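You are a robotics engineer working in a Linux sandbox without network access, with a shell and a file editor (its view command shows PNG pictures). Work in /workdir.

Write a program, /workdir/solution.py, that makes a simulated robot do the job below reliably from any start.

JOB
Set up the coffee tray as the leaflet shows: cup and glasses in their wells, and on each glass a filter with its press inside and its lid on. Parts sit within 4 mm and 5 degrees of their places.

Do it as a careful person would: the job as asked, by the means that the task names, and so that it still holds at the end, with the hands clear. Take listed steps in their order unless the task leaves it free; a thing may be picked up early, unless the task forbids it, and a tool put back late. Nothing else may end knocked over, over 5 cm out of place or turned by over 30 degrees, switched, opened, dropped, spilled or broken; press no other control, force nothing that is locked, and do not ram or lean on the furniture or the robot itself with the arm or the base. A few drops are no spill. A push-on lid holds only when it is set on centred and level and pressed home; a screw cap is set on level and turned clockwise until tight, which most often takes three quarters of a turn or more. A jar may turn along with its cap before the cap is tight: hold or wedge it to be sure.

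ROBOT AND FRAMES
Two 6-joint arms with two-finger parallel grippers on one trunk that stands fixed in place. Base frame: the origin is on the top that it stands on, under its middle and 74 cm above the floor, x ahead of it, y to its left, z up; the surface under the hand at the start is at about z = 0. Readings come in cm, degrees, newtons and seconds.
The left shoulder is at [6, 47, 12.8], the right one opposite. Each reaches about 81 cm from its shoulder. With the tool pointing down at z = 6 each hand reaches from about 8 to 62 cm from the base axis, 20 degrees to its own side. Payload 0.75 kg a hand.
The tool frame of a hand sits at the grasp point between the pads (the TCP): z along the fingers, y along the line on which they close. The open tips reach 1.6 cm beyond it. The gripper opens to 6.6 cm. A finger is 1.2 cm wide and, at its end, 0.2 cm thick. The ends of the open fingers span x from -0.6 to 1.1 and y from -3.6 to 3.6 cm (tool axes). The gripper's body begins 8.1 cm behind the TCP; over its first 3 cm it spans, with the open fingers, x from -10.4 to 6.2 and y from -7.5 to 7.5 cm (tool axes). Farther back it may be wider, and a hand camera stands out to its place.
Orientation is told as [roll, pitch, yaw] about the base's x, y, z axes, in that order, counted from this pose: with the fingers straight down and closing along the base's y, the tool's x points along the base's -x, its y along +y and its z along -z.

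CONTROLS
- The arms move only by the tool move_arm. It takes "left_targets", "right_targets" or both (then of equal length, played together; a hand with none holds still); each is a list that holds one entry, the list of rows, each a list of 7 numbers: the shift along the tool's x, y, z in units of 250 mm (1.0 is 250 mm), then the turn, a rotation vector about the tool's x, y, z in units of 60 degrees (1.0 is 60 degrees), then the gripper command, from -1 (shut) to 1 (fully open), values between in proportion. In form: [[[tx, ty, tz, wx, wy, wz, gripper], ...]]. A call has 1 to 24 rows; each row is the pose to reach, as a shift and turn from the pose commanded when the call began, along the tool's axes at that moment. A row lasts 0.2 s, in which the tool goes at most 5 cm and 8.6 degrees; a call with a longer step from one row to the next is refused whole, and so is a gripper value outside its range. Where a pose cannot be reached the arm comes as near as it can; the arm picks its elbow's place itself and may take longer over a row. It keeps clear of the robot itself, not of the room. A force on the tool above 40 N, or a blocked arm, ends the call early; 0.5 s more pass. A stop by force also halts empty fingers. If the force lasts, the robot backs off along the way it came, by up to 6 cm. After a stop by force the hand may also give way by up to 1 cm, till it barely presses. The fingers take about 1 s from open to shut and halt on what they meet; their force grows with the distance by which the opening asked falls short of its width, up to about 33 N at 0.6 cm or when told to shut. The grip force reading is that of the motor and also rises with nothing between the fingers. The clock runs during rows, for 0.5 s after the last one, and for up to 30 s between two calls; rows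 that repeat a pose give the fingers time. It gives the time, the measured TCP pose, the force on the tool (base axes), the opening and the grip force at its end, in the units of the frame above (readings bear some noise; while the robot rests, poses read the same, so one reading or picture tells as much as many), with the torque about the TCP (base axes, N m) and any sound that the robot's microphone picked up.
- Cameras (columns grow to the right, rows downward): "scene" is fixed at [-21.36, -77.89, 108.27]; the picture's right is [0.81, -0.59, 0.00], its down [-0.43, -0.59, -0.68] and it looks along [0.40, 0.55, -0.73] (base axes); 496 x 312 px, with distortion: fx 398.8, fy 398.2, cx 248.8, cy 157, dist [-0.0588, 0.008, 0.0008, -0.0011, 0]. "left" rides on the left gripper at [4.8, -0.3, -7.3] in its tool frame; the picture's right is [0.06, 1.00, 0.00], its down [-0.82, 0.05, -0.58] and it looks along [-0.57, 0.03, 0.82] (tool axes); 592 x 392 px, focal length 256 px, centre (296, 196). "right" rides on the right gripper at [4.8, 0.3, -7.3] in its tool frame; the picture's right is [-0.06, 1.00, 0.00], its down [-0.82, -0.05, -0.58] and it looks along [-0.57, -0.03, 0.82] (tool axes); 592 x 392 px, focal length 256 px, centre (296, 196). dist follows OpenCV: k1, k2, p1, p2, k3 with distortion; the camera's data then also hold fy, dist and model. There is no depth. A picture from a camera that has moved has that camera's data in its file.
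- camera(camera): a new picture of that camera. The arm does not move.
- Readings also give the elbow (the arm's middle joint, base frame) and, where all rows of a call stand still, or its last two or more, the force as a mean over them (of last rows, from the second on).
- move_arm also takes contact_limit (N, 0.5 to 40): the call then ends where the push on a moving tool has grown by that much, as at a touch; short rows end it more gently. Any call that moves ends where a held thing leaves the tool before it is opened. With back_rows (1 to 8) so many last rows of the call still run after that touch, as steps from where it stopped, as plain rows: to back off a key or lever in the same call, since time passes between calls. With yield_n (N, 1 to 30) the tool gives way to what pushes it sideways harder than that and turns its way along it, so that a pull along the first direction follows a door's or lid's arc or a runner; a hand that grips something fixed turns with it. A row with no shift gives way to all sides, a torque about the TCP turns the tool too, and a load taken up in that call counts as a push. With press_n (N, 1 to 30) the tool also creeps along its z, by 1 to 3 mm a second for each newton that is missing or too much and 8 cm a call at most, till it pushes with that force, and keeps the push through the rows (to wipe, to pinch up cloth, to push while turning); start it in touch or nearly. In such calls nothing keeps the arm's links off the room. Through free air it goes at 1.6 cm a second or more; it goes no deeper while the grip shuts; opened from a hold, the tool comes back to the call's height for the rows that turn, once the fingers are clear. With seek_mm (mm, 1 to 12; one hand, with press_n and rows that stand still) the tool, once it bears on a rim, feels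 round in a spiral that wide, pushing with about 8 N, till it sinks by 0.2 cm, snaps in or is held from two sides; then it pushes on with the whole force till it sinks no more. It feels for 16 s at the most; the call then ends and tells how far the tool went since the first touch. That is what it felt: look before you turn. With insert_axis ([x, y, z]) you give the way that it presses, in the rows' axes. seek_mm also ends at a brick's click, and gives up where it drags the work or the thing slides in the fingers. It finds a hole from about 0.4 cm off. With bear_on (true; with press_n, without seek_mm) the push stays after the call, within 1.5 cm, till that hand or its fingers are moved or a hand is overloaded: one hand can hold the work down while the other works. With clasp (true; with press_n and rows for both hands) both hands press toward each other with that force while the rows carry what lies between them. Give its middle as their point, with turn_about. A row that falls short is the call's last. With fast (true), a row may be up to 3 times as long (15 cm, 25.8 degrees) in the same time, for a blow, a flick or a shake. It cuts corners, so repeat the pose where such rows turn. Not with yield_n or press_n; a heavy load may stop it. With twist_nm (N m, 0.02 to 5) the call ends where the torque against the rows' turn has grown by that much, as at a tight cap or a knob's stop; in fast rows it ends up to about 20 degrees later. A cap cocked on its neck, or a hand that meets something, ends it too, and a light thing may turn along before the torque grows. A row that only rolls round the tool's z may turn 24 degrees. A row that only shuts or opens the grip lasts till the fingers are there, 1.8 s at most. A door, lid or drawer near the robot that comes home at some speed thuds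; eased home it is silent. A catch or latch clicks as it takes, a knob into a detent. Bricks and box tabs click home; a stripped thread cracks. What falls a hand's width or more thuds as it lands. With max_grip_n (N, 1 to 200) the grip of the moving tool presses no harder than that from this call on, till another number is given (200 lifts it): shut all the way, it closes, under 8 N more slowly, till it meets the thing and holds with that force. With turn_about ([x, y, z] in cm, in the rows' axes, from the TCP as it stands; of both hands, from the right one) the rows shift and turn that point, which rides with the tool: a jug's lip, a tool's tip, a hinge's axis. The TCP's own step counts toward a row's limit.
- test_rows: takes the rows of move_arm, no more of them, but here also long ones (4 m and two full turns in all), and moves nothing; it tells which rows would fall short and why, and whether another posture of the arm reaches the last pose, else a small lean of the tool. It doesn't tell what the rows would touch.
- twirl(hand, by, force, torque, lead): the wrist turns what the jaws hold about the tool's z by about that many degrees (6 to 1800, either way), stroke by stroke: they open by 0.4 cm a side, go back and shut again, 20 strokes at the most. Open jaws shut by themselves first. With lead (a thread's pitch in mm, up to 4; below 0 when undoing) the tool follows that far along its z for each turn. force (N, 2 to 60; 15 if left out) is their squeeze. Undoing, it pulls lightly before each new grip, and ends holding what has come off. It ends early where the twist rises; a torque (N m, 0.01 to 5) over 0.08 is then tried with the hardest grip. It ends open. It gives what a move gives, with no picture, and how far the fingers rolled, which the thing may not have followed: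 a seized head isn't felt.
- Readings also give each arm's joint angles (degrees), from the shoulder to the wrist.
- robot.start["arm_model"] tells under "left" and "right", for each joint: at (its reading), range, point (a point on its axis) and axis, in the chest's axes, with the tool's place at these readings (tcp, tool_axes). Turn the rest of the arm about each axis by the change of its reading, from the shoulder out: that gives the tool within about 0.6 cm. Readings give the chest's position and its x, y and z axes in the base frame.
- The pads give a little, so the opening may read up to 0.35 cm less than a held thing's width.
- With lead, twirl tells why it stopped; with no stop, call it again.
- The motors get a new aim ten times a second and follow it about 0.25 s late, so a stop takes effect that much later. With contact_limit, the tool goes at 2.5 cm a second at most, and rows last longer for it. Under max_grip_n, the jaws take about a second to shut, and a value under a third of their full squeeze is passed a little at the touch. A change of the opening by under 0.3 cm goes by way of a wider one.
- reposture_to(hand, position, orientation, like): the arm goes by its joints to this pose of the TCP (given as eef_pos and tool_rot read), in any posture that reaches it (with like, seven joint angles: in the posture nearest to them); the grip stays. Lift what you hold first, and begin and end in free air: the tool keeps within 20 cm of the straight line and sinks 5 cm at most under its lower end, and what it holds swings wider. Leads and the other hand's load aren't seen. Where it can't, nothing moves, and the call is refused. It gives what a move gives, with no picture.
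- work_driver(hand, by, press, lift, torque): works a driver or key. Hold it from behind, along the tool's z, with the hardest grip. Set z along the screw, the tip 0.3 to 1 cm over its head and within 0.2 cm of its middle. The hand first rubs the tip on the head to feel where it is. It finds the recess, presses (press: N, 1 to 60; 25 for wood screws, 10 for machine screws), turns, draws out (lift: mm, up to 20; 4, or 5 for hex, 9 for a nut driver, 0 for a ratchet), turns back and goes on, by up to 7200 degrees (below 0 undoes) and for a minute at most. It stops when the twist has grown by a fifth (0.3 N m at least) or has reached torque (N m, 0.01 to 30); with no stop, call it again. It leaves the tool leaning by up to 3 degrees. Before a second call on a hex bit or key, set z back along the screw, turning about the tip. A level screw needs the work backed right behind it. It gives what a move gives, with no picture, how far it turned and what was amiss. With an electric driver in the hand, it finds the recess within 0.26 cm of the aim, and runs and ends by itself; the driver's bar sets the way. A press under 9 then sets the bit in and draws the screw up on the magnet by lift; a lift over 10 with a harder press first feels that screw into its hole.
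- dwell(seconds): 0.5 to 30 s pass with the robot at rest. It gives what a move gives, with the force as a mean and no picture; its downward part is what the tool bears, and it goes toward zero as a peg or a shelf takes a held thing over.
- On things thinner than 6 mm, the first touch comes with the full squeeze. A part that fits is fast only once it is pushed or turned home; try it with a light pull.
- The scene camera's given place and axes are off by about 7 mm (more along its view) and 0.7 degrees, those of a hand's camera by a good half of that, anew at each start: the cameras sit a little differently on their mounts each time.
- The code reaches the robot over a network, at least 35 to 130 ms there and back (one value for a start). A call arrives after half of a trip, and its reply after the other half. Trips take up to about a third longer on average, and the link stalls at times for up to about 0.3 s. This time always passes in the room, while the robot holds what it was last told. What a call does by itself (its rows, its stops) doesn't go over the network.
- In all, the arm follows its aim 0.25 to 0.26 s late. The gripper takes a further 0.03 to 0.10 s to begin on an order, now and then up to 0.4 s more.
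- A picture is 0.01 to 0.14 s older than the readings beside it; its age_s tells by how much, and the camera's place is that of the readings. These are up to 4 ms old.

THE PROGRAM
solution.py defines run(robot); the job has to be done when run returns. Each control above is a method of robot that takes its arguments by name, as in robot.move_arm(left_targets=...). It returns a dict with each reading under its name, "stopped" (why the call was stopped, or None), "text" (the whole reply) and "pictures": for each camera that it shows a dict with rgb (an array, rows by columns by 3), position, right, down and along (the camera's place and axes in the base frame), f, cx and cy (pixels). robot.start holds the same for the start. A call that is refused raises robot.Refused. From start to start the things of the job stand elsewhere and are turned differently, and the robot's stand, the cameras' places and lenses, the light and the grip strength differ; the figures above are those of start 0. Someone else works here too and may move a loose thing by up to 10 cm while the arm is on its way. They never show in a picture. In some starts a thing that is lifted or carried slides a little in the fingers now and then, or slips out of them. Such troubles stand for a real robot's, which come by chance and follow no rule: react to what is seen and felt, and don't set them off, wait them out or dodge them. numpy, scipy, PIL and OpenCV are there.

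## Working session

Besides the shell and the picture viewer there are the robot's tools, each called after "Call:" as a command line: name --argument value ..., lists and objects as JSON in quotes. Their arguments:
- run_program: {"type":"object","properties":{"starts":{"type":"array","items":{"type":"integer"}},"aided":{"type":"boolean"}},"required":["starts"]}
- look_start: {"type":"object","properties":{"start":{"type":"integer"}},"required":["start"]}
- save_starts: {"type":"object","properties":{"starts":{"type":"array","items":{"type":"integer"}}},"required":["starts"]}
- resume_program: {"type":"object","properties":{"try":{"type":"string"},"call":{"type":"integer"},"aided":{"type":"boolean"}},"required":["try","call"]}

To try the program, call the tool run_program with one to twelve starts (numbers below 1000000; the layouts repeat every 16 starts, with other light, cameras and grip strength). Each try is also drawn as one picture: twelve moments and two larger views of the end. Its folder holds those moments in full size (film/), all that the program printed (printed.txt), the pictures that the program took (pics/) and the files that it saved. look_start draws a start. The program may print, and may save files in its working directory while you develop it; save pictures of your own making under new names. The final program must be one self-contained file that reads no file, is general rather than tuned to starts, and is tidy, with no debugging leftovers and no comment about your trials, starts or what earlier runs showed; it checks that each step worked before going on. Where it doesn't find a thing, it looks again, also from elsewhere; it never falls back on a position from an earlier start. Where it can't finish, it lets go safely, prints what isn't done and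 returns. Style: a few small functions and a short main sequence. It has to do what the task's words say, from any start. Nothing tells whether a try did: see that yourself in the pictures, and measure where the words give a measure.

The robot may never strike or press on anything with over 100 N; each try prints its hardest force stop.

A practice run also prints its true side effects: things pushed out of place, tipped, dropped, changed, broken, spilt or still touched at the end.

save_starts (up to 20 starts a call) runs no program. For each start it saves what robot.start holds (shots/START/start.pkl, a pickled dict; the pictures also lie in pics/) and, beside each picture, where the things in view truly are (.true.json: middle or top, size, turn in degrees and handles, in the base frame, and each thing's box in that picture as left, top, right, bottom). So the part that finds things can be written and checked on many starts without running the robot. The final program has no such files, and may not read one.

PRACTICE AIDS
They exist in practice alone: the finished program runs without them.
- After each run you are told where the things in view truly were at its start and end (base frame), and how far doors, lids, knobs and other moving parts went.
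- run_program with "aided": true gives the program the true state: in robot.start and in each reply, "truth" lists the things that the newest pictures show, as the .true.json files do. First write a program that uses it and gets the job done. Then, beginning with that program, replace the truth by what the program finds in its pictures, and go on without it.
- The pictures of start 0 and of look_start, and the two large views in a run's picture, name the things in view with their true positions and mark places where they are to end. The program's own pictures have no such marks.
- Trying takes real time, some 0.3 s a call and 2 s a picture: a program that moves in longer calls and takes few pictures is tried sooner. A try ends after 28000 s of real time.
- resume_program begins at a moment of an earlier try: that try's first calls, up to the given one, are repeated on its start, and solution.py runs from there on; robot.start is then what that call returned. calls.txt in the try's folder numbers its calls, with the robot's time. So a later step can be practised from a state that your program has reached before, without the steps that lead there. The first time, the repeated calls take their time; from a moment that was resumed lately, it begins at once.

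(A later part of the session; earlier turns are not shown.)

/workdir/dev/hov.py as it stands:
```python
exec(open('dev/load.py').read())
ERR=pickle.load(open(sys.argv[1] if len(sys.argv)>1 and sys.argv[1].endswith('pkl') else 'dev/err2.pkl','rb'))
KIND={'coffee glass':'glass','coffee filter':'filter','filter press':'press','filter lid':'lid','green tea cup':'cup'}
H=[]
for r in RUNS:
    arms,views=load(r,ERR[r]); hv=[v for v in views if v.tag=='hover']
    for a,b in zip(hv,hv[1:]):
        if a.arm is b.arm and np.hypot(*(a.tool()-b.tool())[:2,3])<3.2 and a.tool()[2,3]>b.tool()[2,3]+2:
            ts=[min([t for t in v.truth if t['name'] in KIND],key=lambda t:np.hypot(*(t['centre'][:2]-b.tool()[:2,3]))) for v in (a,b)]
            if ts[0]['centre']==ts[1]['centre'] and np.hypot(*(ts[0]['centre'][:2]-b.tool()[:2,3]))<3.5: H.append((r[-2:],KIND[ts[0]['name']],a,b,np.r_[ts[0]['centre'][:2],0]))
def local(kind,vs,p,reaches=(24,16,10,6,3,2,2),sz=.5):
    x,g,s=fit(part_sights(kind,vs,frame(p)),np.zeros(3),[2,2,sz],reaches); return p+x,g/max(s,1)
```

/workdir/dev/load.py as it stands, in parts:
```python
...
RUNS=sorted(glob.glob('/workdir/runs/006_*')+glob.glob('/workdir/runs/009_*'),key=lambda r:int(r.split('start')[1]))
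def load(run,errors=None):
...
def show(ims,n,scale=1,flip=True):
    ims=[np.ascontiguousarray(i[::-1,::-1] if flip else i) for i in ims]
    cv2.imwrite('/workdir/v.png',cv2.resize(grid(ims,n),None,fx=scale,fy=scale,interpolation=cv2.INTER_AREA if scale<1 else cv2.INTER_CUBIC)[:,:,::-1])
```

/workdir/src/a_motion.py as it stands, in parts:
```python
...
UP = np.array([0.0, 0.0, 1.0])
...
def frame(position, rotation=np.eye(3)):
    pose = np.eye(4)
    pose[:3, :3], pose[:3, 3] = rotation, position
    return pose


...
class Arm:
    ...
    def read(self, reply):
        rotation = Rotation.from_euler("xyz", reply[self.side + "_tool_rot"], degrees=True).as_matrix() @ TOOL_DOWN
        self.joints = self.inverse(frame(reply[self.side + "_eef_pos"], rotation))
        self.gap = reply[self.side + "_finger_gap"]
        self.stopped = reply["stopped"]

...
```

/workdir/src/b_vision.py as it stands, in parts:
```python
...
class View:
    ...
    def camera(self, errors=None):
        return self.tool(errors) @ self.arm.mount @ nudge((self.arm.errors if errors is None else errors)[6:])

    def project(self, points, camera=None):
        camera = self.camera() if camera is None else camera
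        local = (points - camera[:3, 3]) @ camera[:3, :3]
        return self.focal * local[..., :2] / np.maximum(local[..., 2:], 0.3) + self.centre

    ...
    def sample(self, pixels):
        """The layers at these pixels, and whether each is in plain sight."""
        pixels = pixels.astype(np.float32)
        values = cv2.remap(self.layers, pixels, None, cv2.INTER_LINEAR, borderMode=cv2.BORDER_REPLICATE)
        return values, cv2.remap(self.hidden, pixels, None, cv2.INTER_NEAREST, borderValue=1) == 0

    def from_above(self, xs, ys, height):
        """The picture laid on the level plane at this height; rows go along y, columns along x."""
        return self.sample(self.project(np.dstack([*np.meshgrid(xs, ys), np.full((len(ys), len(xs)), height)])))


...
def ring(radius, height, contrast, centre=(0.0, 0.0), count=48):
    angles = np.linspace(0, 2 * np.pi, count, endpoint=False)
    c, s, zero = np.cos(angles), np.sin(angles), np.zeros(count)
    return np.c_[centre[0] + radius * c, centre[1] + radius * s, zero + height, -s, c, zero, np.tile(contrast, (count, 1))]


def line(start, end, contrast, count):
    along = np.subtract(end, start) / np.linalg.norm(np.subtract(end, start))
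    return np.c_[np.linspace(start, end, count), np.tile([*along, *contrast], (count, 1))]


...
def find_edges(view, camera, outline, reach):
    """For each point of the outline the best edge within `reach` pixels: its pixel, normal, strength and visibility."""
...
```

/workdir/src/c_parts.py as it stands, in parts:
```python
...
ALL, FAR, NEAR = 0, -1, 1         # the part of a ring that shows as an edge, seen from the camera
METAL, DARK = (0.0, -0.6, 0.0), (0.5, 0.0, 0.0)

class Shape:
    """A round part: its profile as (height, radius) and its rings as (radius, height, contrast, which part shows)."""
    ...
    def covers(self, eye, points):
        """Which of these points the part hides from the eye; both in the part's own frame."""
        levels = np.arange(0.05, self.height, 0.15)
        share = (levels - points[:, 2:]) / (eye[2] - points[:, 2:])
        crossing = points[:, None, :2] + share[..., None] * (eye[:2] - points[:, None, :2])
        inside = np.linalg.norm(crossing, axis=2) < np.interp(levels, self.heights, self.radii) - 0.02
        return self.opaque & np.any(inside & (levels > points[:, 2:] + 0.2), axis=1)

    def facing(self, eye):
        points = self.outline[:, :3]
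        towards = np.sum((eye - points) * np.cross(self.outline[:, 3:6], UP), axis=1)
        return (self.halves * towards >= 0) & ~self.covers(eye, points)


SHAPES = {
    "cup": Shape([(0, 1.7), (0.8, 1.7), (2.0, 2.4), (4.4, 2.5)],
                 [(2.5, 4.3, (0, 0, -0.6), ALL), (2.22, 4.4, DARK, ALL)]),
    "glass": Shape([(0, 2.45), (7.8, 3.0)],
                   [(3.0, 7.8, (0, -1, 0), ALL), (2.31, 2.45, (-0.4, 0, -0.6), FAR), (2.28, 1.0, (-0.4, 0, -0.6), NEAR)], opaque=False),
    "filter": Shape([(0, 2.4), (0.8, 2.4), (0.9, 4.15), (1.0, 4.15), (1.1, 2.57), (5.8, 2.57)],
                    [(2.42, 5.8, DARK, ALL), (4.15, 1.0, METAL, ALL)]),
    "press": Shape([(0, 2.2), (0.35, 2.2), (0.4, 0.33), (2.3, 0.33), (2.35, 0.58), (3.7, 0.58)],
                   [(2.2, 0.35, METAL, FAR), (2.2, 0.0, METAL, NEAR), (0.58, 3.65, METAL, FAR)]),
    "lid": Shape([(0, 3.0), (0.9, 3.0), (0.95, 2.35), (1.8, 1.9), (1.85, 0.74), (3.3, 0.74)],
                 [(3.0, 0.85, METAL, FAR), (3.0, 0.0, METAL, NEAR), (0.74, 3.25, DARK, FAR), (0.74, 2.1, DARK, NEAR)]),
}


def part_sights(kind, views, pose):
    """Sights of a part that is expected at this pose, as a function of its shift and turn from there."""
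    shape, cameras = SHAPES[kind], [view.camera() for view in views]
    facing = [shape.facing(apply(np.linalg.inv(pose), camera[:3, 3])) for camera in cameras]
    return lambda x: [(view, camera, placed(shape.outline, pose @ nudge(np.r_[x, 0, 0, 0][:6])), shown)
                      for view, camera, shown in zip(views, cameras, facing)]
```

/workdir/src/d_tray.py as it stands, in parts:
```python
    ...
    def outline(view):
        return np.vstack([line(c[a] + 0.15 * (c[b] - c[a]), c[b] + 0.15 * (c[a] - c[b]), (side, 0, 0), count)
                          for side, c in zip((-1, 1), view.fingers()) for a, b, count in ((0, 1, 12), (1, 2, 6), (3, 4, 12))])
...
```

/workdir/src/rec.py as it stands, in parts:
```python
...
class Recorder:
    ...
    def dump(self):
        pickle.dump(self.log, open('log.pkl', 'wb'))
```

```bash
cd /workdir && cat >> dev/hov.py <<'E'
def plot(d,pr,title,W=390,Hh=260):
    im=np.full((Hh,W,3),255,np.uint8); lo,hi=np.percentile(pr,[3,97]); lo-=.1;hi+=.1
    X=((d-d[0])/(d[-1]-d[0])*(W-1)); Y=lambda y:(Hh-1)*(hi-y)/(hi-lo)
    for x in X[::5]: cv2.line(im,(int(x),0),(int(x),Hh),(220,220,220))
    cv2.line(im,(W//2,0),(W//2,Hh),(255,0,0)); cv2.line(im,(0,int(Y(0))),(W,int(Y(0))),(200,200,200))
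    for c,col in enumerate([(0,0,0),(0,0,255),(0,170,0)]):
        for q,t in ((50,2),(8,1),(92,1)): cv2.polylines(im,[np.c_[X,Y(np.percentile(pr[...,c],q,axis=0))].astype(np.int32)],False,col,t)
    cv2.putText(im,title+' %.1f..%.1f'%(lo,hi),(5,15),0,.5,(150,0,0)); cv2.rectangle(im,(0,0),(W-1,Hh-1),(0,0,0)); return im
E
cat > dev/t3.py <<'E'
exec(open('dev/hov.py').read())
ims=[]
for row,kind in enumerate(SHAPES):
    R=[];PR={}
    for n,k,a,b,p in H:
        if k!=kind: continue
        q,sh=local(k,[a,b],p); q,sh=local(k,[a,b],q,(3,2,2)); qa,_=local(k,[a],q,(3,2,2),3); qb,_=local(k,[b],q,(3,2,2),3)
        R.append(np.r_[q-p,sh,qa-qb])
        S=SHAPES[k]; eye=b.camera()[:3,3]-q; fac=S.facing(eye); i=0
        for j,(r,z,c,h) in enumerate(S.rings):
            m=int(16+12*r); o=S.outline[i:i+m]; f=fac[i:i+m]; i+=m
            d=np.arange(-.5,.51,.02); P=q+o[:,None,:3]+d[None,:,None]*np.cross(o[:,3:6],UP)[:,None]
            val,seen=b.sample(b.project(P)); ok=f&seen.all(1)
            if ok.any(): pr=np.mean(val[ok],0); PR.setdefault(j,[]).append(pr-pr[-5:].mean(0))
    R=np.array(R); print(kind,len(R),'med',np.median(R,0),'mad',1.48*np.median(np.abs(R-np.median(R,0)),0),'minshare',np.sort(R[:,3])[:4])
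    for j in range(5): ims.append(plot(d,np.array(PR[j]),kind+str(SHAPES[kind].rings[j][:2])) if j in PR else np.zeros((260,390,3),np.uint8))
show(ims,5,1,False)
E
python3 dev/t3.py
```

```text
cup 15 med [ 0.05  0.03 -0.05  0.97  0.    0.01 -0.04] mad [ 0.25  0.22  0.07  0.03  0.02  0.02  0.04] minshare [ 0.77  0.78  0.89  0.89]
glass 29 med [-0.11  0.09 -0.03  0.71  0.   -0.    0.03] mad [ 0.45  0.29  0.14  0.09  0.02  0.02  0.06] minshare [ 0.27  0.49  0.53  0.57]
filter 30 med [-0.07  0.08 -0.05  0.52 -0.02 -0.    0.  ] mad [ 0.42  0.26  0.08  0.07  0.02  0.02  0.04] minshare [ 0.39  0.4   0.42  0.42]
press 30 med [-0.04  0.05  0.24  0.77 -0.03 -0.01  0.16] mad [ 0.43  0.34  0.14  0.03  0.02  0.02  0.08] minshare [ 0.62  0.62  0.67  0.69]
lid 29 med [ 0.02  0.04 -0.25  0.64 -0.02 -0.01 -0.02] mad [ 0.4   0.27  0.11  0.04  0.03  0.04  0.08] minshare [ 0.47  0.49  0.53  0.58]
```

View /workdir/v.png

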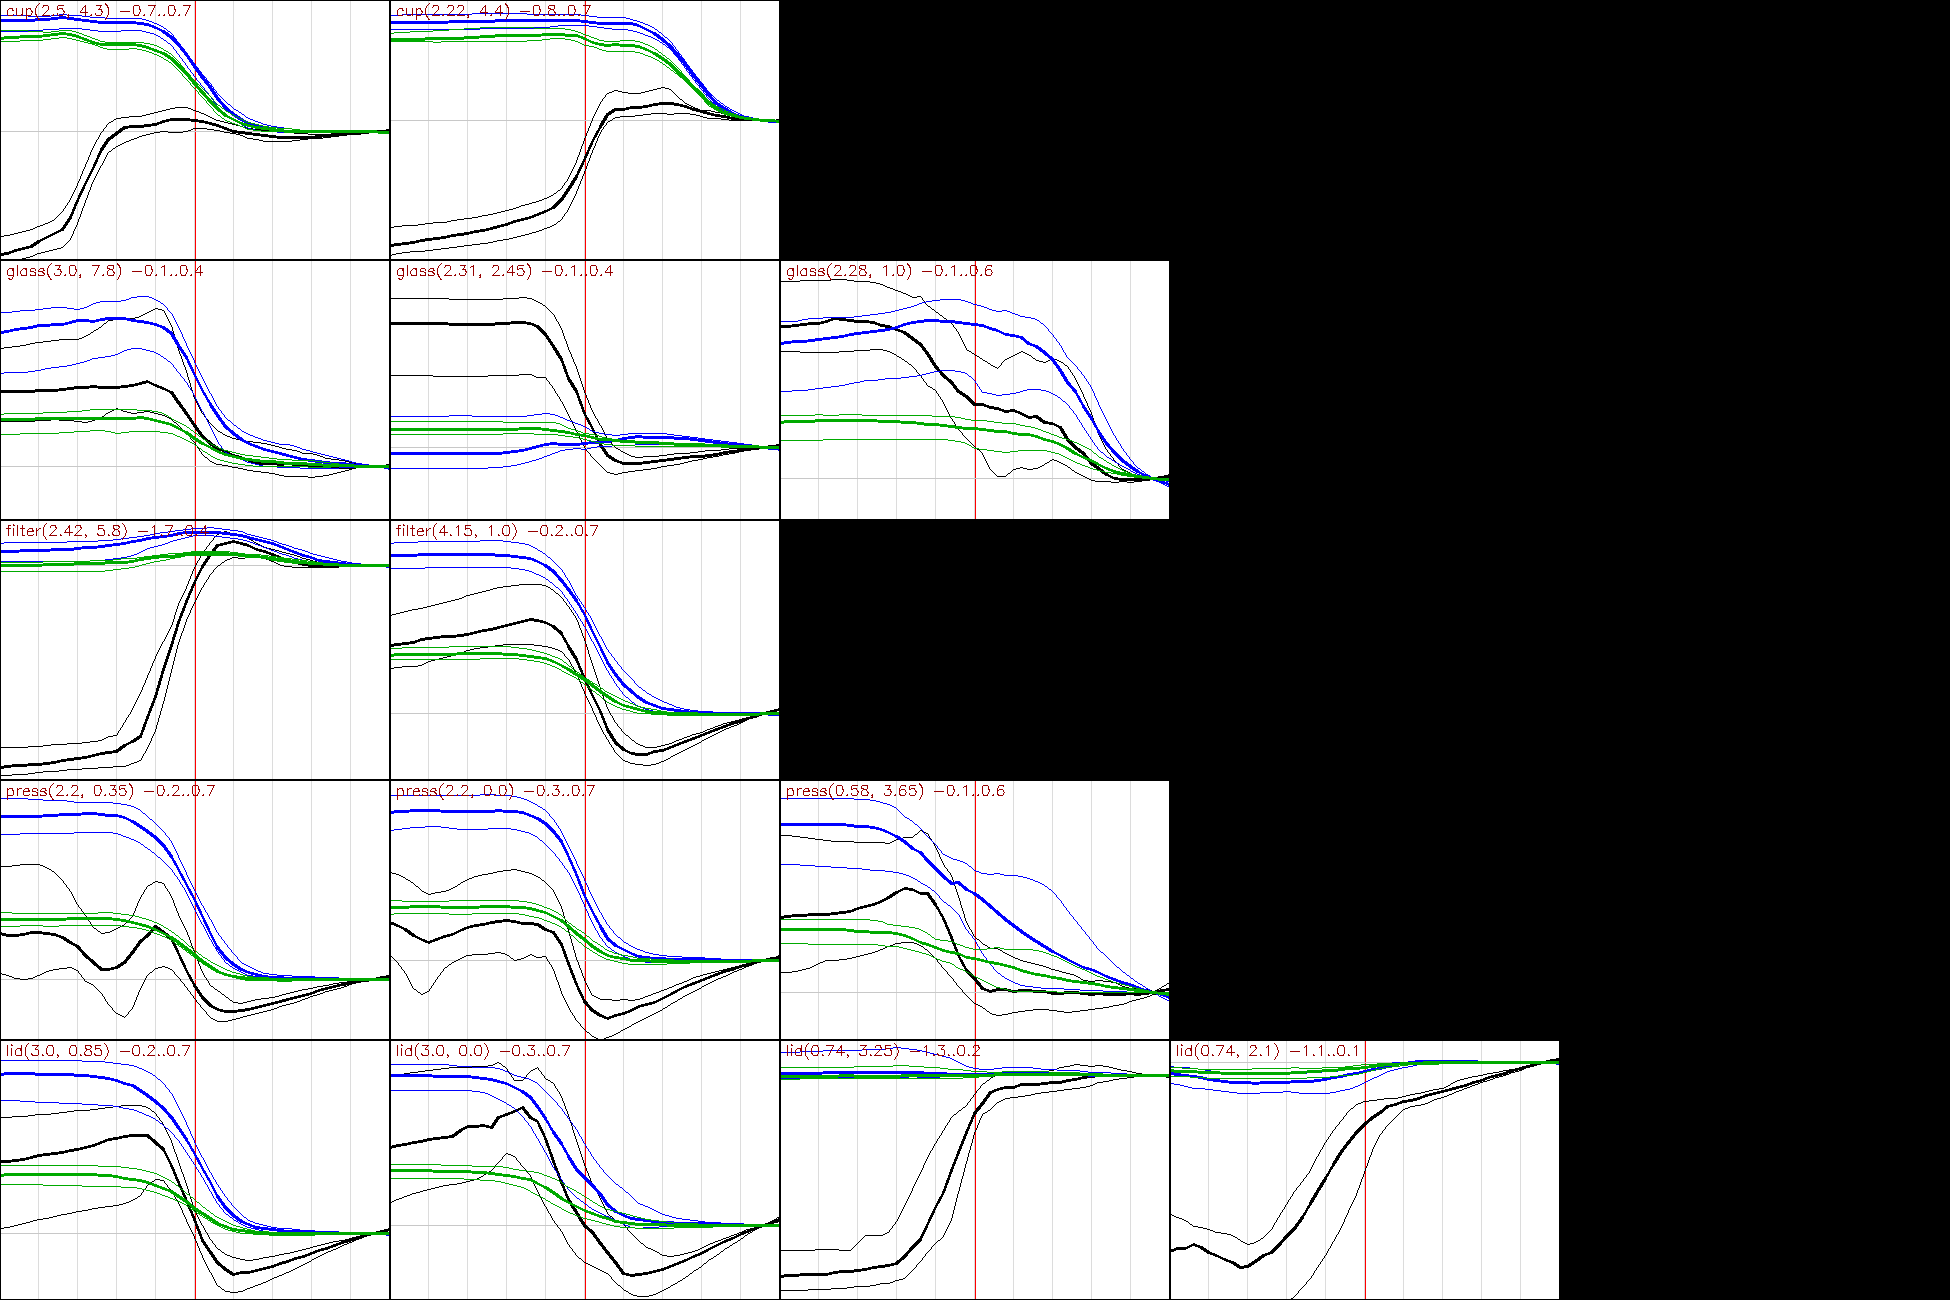

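```bash
cd /workdir && cat > dev/t4.py <<'E'
exec(open('dev/hov.py').read())
for kind,S in list(SHAPES.items()):
    I=[[a,b,local(k,[a,b],local(k,[a,b],p)[0],(3,2,2))[0]] for n,k,a,b,p in H if k==kind]
    rings=[list(r) for r in S.rings]; nr=len(rings); counts=[int(16+12*r[0]) for r in rings]
    def outl(g): return np.vstack([ring(r[0]+g[2*j],r[1]+g[2*j+1],r[2],count=c) for j,(r,c) in enumerate(zip(rings,counts))])
    cams=[[v.camera() for v in i[:2]] for i in I]; fac=[[S.facing(c[:3,3]-i[2]) for c in cs] for i,cs in zip(I,cams)]
    def sights(x):
        o=outl(x[:2*nr]); out=[]
        for k,i in enumerate(I):
            oo=o.copy(); oo[:,:3]+=np.r_[i[2][:2],0]+x[2*nr+3*k:2*nr+3*k+3]
            out+=[(v,c,oo,f) for v,c,f in zip(i[:2],cams[k],fac[k])]
        return out
    x0=np.r_[np.zeros(2*nr),np.concatenate([[0,0,i[2][2]] for i in I])]
    x,g,s=fit(sights,x0,np.r_[np.tile([.1,.05],nr),np.tile([1,1,.07],len(I))],(3,3,2,2,2),np.zeros(len(x0)))
    print(kind,[(round(float(r[0]+x[2*j]),2),round(float(r[1]+x[2*j+1]),2)) for j,r in enumerate(rings)],'%.2f'%(g/s),'z',x[2*nr+2::3].mean().round(2),x[2*nr+2::3].std().round(2))
E
python3 dev/t4.py
```

```text
cup [(2.49, 4.3), (2.2, 4.4)] 0.92 z -0.0 0.04
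glass [(3.01, 7.76), (2.28, 2.46), (2.21, 0.99)] 0.68 z -0.0 0.05
filter [(2.36, 5.75), (4.2, 1.04)] 0.88 z -0.0 0.04
press [(2.25, 0.3), (2.24, 0.09), (0.56, 3.62)] 0.76 z 0.0 0.02
lid [(2.98, 0.8), (2.92, 0.02), (0.67, 3.18), (0.63, 2.13)] 0.77 z -0.0 0.03
```

```bash
cd /workdir && python3 - <<'E'
s=open('src/c_parts.py').read()
a=s.index('SHAPES = {'); b=s.index('def part_sights')
s=s[:a]+'''SHAPES = {
    "cup": Shape([(0, 1.7), (0.8, 1.7), (2.0, 2.4), (4.4, 2.5)],
                 [(2.49, 4.3, (0, 0, -0.6), ALL), (2.2, 4.4, DARK, ALL)]),
    "glass": Shape([(0, 2.45), (7.8, 3.0)],
                   [(3.01, 7.76, (0, -1.2, 0), ALL), (2.28, 2.46, MILK, FAR), (2.21, 1.0, MILK, NEAR)], opaque=False),
    "filter": Shape([(0, 2.4), (0.8, 2.4), (0.9, 4.15), (1.0, 4.15), (1.1, 2.57), (5.8, 2.57)],
                    [(2.36, 5.75, DARK, ALL), (4.2, 1.04, METAL, ALL)]),
    "press": Shape([(0, 2.2), (0.35, 2.2), (0.4, 0.33), (2.3, 0.33), (2.35, 0.58), (3.7, 0.58)],
                   [(2.25, 0.3, METAL, FAR), (2.24, 0.09, METAL, NEAR), (0.56, 3.62, (-0.3, -0.4, 0), FAR)]),
    "lid": Shape([(0, 2.95), (0.85, 2.95), (0.9, 2.35), (1.8, 1.9), (1.85, 0.7), (3.3, 0.7)],
                 [(2.98, 0.8, METAL, FAR), (2.92, 0.02, METAL, NEAR), (0.67, 3.18, DARK, FAR), (0.63, 2.13, DARK, NEAR)]),
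}


'''+s[b:]+'''

def clearness(kind, view, position):
    """How clearly the view shows this part standing here (0 to 1), and the share of its edges that is in sight."""
    shape = SHAPES[kind]
    _, camera, outline, facing = part_sights(kind, [view], frame(position))(np.zeros(3))[0]
    _, _, strength, seen = find_edges(view, camera, outline, 1)
    seen &= facing
    groups = [seen & np.all(shape.outline[:, 6:] == contrast, axis=1) for contrast in {spec[2] for spec in shape.rings}]
    scores = [np.clip(strength[group] / 0.2, 0, 1).sum() / (group.sum() + 2) for group in groups]
    return np.prod(scores) ** (1 / len(scores)), seen.sum() / facing.sum()


def candidates(kind, view, height=0.0):
    """Places where the view shows rings like those of this part."""
    step, camera = 0.2, view.camera()
    middle = camera[:2, 3] + camera[:2, 2] * (camera[2, 3] - height)
    xs, ys = (value + np.arange(-1, 1, step / 28) * 28 for value in middle)
    score = 0
    for radius, level, contrast, _ in SHAPES[kind].rings:
        values, seen = view.from_above(xs, ys, height + level)
        layer = cv2.GaussianBlur(values @ np.float32(contrast), (0, 0), 0.7)
        slopes = [cv2.Sobel(layer, -1, *order) / 4 for order in ((1, 0), (0, 1))]
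        weight = cv2.erode(seen.astype(np.uint8), np.ones((5, 5))) / np.hypot(np.hypot(*slopes), 0.08)
        offsets = np.meshgrid(*2 * [np.arange(-23, 24) * step])
        band = np.exp(-((np.hypot(*offsets) - radius) / step) ** 2)
        for slope, offset in zip(slopes, offsets):
            score += cv2.filter2D(slope * weight, -1, band * offset / radius / band.sum()) / len(SHAPES[kind].rings)
    peaks = np.argwhere((score >= cv2.dilate(score, np.ones((21, 21)))) & (score > 0.2))
    return [np.array([xs[i], ys[j], height]) for j, i in sorted(peaks, key=lambda peak: -score[tuple(peak)])[:3]]
'''
s=s.replace("METAL, DARK = (0.0, -0.6, 0.0), (0.5, 0.0, 0.0)","METAL, DARK, MILK = (0.0, -0.6, 0.0), (0.35, 0.0, 0.0), (-0.9, 0.0, -1.2)")
open('src/c_parts.py','w').write(s)
E
cat > dev/t5.py <<'E'
exec(open('dev/load.py').read())
ERR=pickle.load(open('dev/err2.pkl','rb'))
KIND={'coffee glass':'glass','coffee filter':'filter','filter press':'press','filter lid':'lid','green tea cup':'cup'}
out=[]
for r in RUNS:
    arms,views=load(r,ERR[r]); t0=time.time()
    for v in views:
        if v.tag=='hover': continue
        T=[(KIND[t['name']],np.array(t['centre'][:2])) for t in v.truth if t['name'] in KIND]
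        for kind in SHAPES:
            for p in candidates(kind,v):
                x,g,s=fit(part_sights(kind,[v],frame(p)),np.zeros(3),[1,1,.15],(3,2)); p=p+x
                c,vis=clearness(kind,v,p)
                d=[(np.hypot(*(q-p[:2])),k) for k,q in T]; d=min(d) if d else (99,'')
                out.append((r,v.call,kind,p,c,vis,d,np.linalg.norm(v.camera()[:3,3]-p)))
    print(r[-2:],'%.0f'%(time.time()-t0),end='; ')
pickle.dump(out,open('/tmp/cand.pkl','wb'))
for kind in SHAPES:
    t=[o[4] for o in out if o[2]==kind and o[5]>.6 and o[6][0]<2 and o[6][1]==kind]; f=[o for o in out if o[2]==kind and o[5]>.6 and not(o[6][0]<2 and o[6][1]==kind)]
    print('\n',kind,len(t),np.percentile(t,[0,2,10,50]),len(f),[(o[0][-2:],o[1],round(float(o[4]),2),o[6][1] if o[6][0]<6 else '') for o in sorted(f,key=lambda o:-o[4])[:10]])
E
python3 dev/t5.py
```

```text
t0 11; t1 11; t2 10; t3 11; t4 9; t5 9; t6 9; t7 12; t8 11; t9 9; 10 11; 11 12; 12 11; 13 11; 15 11; 
 cup 91 [ 0.4   0.46  0.57  0.67] 742 [('13', 10, 0.47, 'filter'), ('t0', 118, 0.45, 'filter'), ('13', 8, 0.45, 'filter'), ('11', 66, 0.45, 'filter'), ('t5', 12, 0.43, 'filter'), ('t3', 12, 0.43, 'filter'), ('t6', 12, 0.43, 'filter'), ('t2', 14, 0.42, 'filter'), ('t0', 6, 0.42, 'filter'), ('11', 68, 0.42, 'filter')]

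 glass 173 [ 0.26  0.32  0.46  0.63] 975 [('t1', 12, 0.67, 'cup'), ('15', 14, 0.59, 'filter'), ('10', 14, 0.59, 'lid'), ('t4', 86, 0.56, ''), ('t8', 66, 0.56, 'lid'), ('t9', 10, 0.55, ''), ('11', 12, 0.54, 'filter'), ('13', 12, 0.54, 'filter'), ('t3', 12, 0.54, 'filter'), ('t8', 12, 0.53, 'filter')]

 filter 196 [ 0.    0.7   0.8   0.89] 761 [('10', 72, 0.49, ''), ('t8', 70, 0.48, ''), ('t8', 68, 0.47, ''), ('11', 70, 0.47, ''), ('t7', 72, 0.45, ''), ('15', 72, 0.44, ''), ('t9', 124, 0.44, ''), ('11', 14, 0.43, ''), ('t1', 134, 0.42, ''), ('10', 72, 0.41, '')]

 press 220 [ 0.    0.    0.42  0.67] 989 [('t8', 60, 0.56, 'lid'), ('t1', 130, 0.55, 'filter'), ('t8', 66, 0.55, 'filter'), ('t8', 82, 0.55, ''), ('t9', 12, 0.55, 'cup'), ('t2', 72, 0.54, 'lid'), ('11', 14, 0.53, ''), ('t5', 12, 0.52, 'filter'), ('t2', 8, 0.52, 'filter'), ('t8', 74, 0.51, 'lid')]

 lid 163 [ 0.13  0.34  0.62  0.81] 1053 [('11', 82, 0.74, ''), ('t4', 22, 0.6, ''), ('12', 14, 0.59, ''), ('11', 8, 0.58, 'filter'), ('t5', 88, 0.57, ''), ('t1', 124, 0.56, 'filter'), ('t0', 112, 0.54, 'filter'), ('t5', 76, 0.54, ''), ('t0', 122, 0.53, ''), ('t8', 22, 0.53, '')]
```

```bash
cd /workdir && cat > dev/t6.py <<'E'
exec(open('dev/load.py').read())
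ERR=pickle.load(open('dev/err2.pkl','rb')); out=pickle.load(open('/tmp/cand.pkl','rb'))
PATCH={'cup':[(2.35,4.4),(1.2,4.4)],'glass':[(1.2,2.45),(2.6,7.8)],'filter':[(1.2,5.8),(3.5,1.0)],'press':[(1.4,.1),(.2,3.6)],'lid':[(.25,3.0),(2.6,.85),(1.4,1.8)]}
F=[]
for r in RUNS:
    arms,views=load(r,ERR[r]); V={v.call:v for v in views}
    for o in out:
        if o[0]!=r or o[5]<.5: continue
        v=V[o[1]]; kind,p=o[2:4]; S=SHAPES[kind]; eye=v.camera()[:3,3]-p
        if not hasattr(v,'table'):
            vals,seen=v.from_above(np.arange(0,60,1.),np.arange(-55,55,1.),0); v.table=np.median(vals[seen],0)
        f=[]
        for rad,z in PATCH[kind]:
            P=ring(rad,z,METAL,count=24)[:,:3]; vals,seen=v.sample(v.project(P+p)[None]); ok=seen[0]&~S.covers(eye,P)
            f.append(np.median(vals[0][ok],0)-v.table if ok.any() else np.full(3,np.nan))
        _,cam,ol,fac=part_sights(kind,[v],frame(p))(np.zeros(3))[0]
        e,n,st,seen=find_edges(v,cam,ol,1); px=v.project(ol[:,:3],cam)
        vals,sn=v.sample(px[:,None]+np.array([-1.3,1.3])[:,None]*n[:,None]); rise=((vals[:,1]-vals[:,0])*ol[:,6:]).sum(1); ok=fac&sn.all(1)
        groups=[ok&np.all(S.outline[:,6:]==c,axis=1) for c in sorted({s[2] for s in S.rings})]
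        sc=[np.clip(rise[g]/.15,-1,1).sum()/(g.sum()+1) for g in groups]
        F.append((o,np.array(f),np.array(sc),o[6][0]<2 and o[6][1]==kind))
pickle.dump(F,open('/tmp/feat.pkl','wb'))
for kind in SHAPES:
    t=[f for f in F if f[0][2]==kind and f[3] and f[0][5]>.6]
    print(kind); print(np.nanpercentile([np.r_[f[1].ravel(),f[2]] for f in t],[1,5,50,95,99],axis=0))
E
python3 dev/t6.py
```

```text
cup
[[-0.21  0.32  0.25 -1.23  0.47  0.4   0.55  0.46]
 [-0.19  0.35  0.27 -1.16  0.52  0.42  0.59  0.53]
 [-0.06  0.46  0.35 -0.83  0.64  0.55  0.71  0.89]
 [ 0.29  0.59  0.44 -0.43  0.72  0.59  0.96  0.97]
 [ 0.42  0.63  0.47 -0.19  0.73  0.6   0.98  0.98]]
glass
[[-0.03  0.19  0.1  -0.15  0.08  0.04  0.31  0.1 ]
 [ 0.11  0.22  0.11 -0.08  0.16  0.06  0.4   0.3 ]
 [ 0.23  0.31  0.13  0.11  0.28  0.09  0.74  0.6 ]
 [ 0.41  0.39  0.15  0.33  0.37  0.13  0.94  0.97]
 [ 0.55  0.42  0.16  0.4   0.41  0.14  0.97  0.98]]
filter
[[-1.95  0.12 -0.01 -0.22  0.38  0.15  0.62  0.62]
 [-1.88  0.23  0.03 -0.15  0.42  0.16  0.8   0.7 ]
 [-1.54  0.37  0.09  0.08  0.52  0.19  0.97  0.97]
 [-1.03  0.49  0.15  0.33  0.59  0.22  0.98  0.98]
 [-0.84  0.52  0.16  0.44  0.62  0.23  0.99  0.98]]
press
[[  nan   nan   nan -0.2   0.3   0.1   0.    0.72]
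 [  nan   nan   nan -0.05  0.34  0.12  0.12  0.86]
 [  nan   nan   nan  0.23  0.47  0.17  0.86  0.97]
 [  nan   nan   nan  0.55  0.61  0.22  0.92  0.98]
 [  nan   nan   nan  0.83  0.65  0.23  0.92  0.98]]
lid
[[-1.24  0.22  0.05 -0.24  0.22  0.07 -0.32  0.35  0.12  0.17  0.35]
 [-1.14  0.32  0.09 -0.12  0.35  0.13 -0.21  0.38  0.15  0.48  0.68]
 [-0.88  0.5   0.17  0.12  0.47  0.17  0.06  0.49  0.18  0.91  0.95]
 [-0.36  0.62  0.22  0.47  0.59  0.21  0.45  0.61  0.23  0.98  0.96]
 [-0.18  0.64  0.23  0.62  0.63  0.22  0.7   0.65  0.23  0.98  0.96]]
numpy/lib/_nanfunctions_impl.py:1617: RuntimeWarning: All-NaN slice encountered
  return fnb._ureduce(a,
```

```bash
cd /workdir && cat > /tmp/a.py <<'E'
import pickle,numpy as np
F=pickle.load(open('/tmp/feat.pkl','rb'))
metal=((-.45,.2,.06),(1,.8,.3))
R={'cup':[None,((-2,.3,.3),(.1,1,.8))],'glass':[((-.1,.12,.06),(.7,.48,.2)),None],'filter':[((-3,-.2,-.2),(-.6,.8,.3)),metal],'press':[None,metal],'lid':[((-3,0,-.1),(-.1,.8,.3)),None,metal]}
for k in R:
    t=[];f=[]
    for o,c,sc,true in F:
        if o[2]!=k or o[5]<.6: continue
        ok=all(r is None or (np.all(cc>r[0]) and np.all(cc<r[1])) for cc,r in zip(c,R[k]))
        s=ok*np.prod(np.clip(sc,0,1))**(1/len(sc))
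        (t if true else f).append((round(float(s),2),o[0][-2:],o[1],o[6][1] if o[6][0]<6 else '',o[3].round().astype(int).tolist()[:2],int(o[7])))
    print(k,len(t),np.percentile([x[0] for x in t],[2,5,10,25,50]));print('  low',sorted(t)[:4]); print('  false',sorted(f)[::-1][:7])
E
python3 /tmp/a.py
```

```text
cup 91 [0.556 0.59  0.68  0.75  0.79 ]
  low [(0.47, 't4', 82, 'cup', [28, 5], 33), (0.54, 't4', 84, 'cup', [28, 5], 30), (0.56, 't5', 8, 'cup', [19, -4], 50), (0.57, 't4', 28, 'cup', [28, 5], 23)]
  false [(0.35, 't3', 70, '', [75, -18], 54), (0.34, '12', 70, '', [75, -16], 55), (0.28, 't2', 4, '', [61, 67], 55), (0.27, '15', 74, '', [75, -29], 52), (0.26, 't6', 4, '', [47, 65], 47), (0.26, '13', 4, '', [47, 61], 45), (0.25, '15', 4, '', [45, 56], 42)]
glass 174 [0.2852 0.39   0.44   0.5525 0.655 ]
  low [(0.0, 't9', 26, 'glass', [38, -23], 47), (0.14, 't5', 30, 'glass', [45, 24], 30), (0.22, 't4', 84, 'glass', [37, 16], 36), (0.23, '10', 74, 'glass', [43, -45], 35)]
  false [(0.52, 't8', 66, 'lid', [12, 33], 56), (0.51, 't3', 22, 'filter', [26, -18], 43), (0.5, 't6', 12, 'filter', [33, -20], 52), (0.49, '15', 22, 'filter', [29, -27], 40), (0.49, '13', 12, 'filter', [27, -36], 61), (0.49, '11', 12, 'filter', [23, -25], 53), (0.47, 't7', 12, 'filter', [24, -23], 51)]
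filter 198 [0.7194 0.7985 0.84   0.93   0.97  ]
  low [(0.0, '11', 84, 'filter', [36, 21], 45), (0.0, 't3', 6, 'filter', [25, 25], 39), (0.0, 't5', 6, 'filter', [22, 21], 39), (0.71, 't6', 86, 'filter', [45, 27], 45)]
  false [(0.4, 't9', 16, '', [53, -14], 53), (0.4, '13', 14, '', [63, -12], 59), (0.39, 't5', 16, '', [63, 3], 50), (0.39, 't4', 16, '', [61, 0], 50), (0.39, '10', 68, '', [59, -23], 51), (0.38, 't8', 16, '', [54, -12], 55), (0.38, 't1', 16, '', [56, 1], 49)]
press 221 [0.   0.3  0.51 0.75 0.9 ]
  low [(0.0, '10', 84, 'press', [47, 11], 44), (0.0, '12', 84, 'press', [38, 20], 45), (0.0, '15', 84, 'press', [45, -33], 34), (0.0, 't1', 30, 'press', [45, 25], 36)]
  false [(0.64, 't1', 4, 'lid', [40, 39], 41), (0.64, '10', 8, 'lid', [26, 15], 40), (0.62, 't8', 66, 'filter', [17, 20], 47), (0.62, 't6', 10, 'lid', [27, 39], 43), (0.61, 't5', 12, 'filter', [19, -15], 45), (0.61, 't3', 12, 'filter', [29, -20], 51), (0.61, 't1', 130, 'filter', [17, 16], 46)]
lid 163 [0.3272 0.631  0.74   0.84   0.92  ]
  low [(0.0, 't2', 58, 'lid', [60, -26], 55), (0.13, 't5', 84, 'lid', [20, 33], 48), (0.29, 't5', 30, 'lid', [44, -24], 44), (0.32, 't9', 26, 'lid', [27, -23], 44)]
  false [(0.66, 't4', 22, '', [69, -21], 51), (0.6, '12', 14, '', [61, -19], 62), (0.5, 't3', 6, 'filter', [27, 25], 39), (0.47, 't5', 6, 'filter', [23, 21], 39), (0.46, 't1', 140, '', [58, 19], 50), (0.44, 't5', 76, '', [69, 0], 55), (0.44, '12', 68, 'filter', [32, -21], 37)]
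```

```bash
cd /workdir && ls runs/010_start1/film runs/009_start4/film | head -40; python3 - <<'E'
import cv2,glob,numpy as np
f=sorted(glob.glob('/workdir/runs/010_start1/film/*')); print(cv2.imread(f[0]).shape, cv2.imread(f[-1]).shape)
E
```

```text
runs/009_start4/film:
00_0s.png
01_13s.png
02_25s.png
03_40s.png
04_51s.png
05_63s.png
06_79s.png
07_91s.png
08_105s.png
09_118s.png
10_132s.png
11_146s.png

runs/010_start1/film:
00_0s.png
01_7s.png
02_13s.png
03_13s.png
04_19s.png
05_24s.png
06_29s.png
07_35s.png
08_41s.png
09_41s.png
10_47s.png
11_49s.png
(400, 640, 3) (400, 640, 3)
```

View /workdir/runs/010_start1/film.png

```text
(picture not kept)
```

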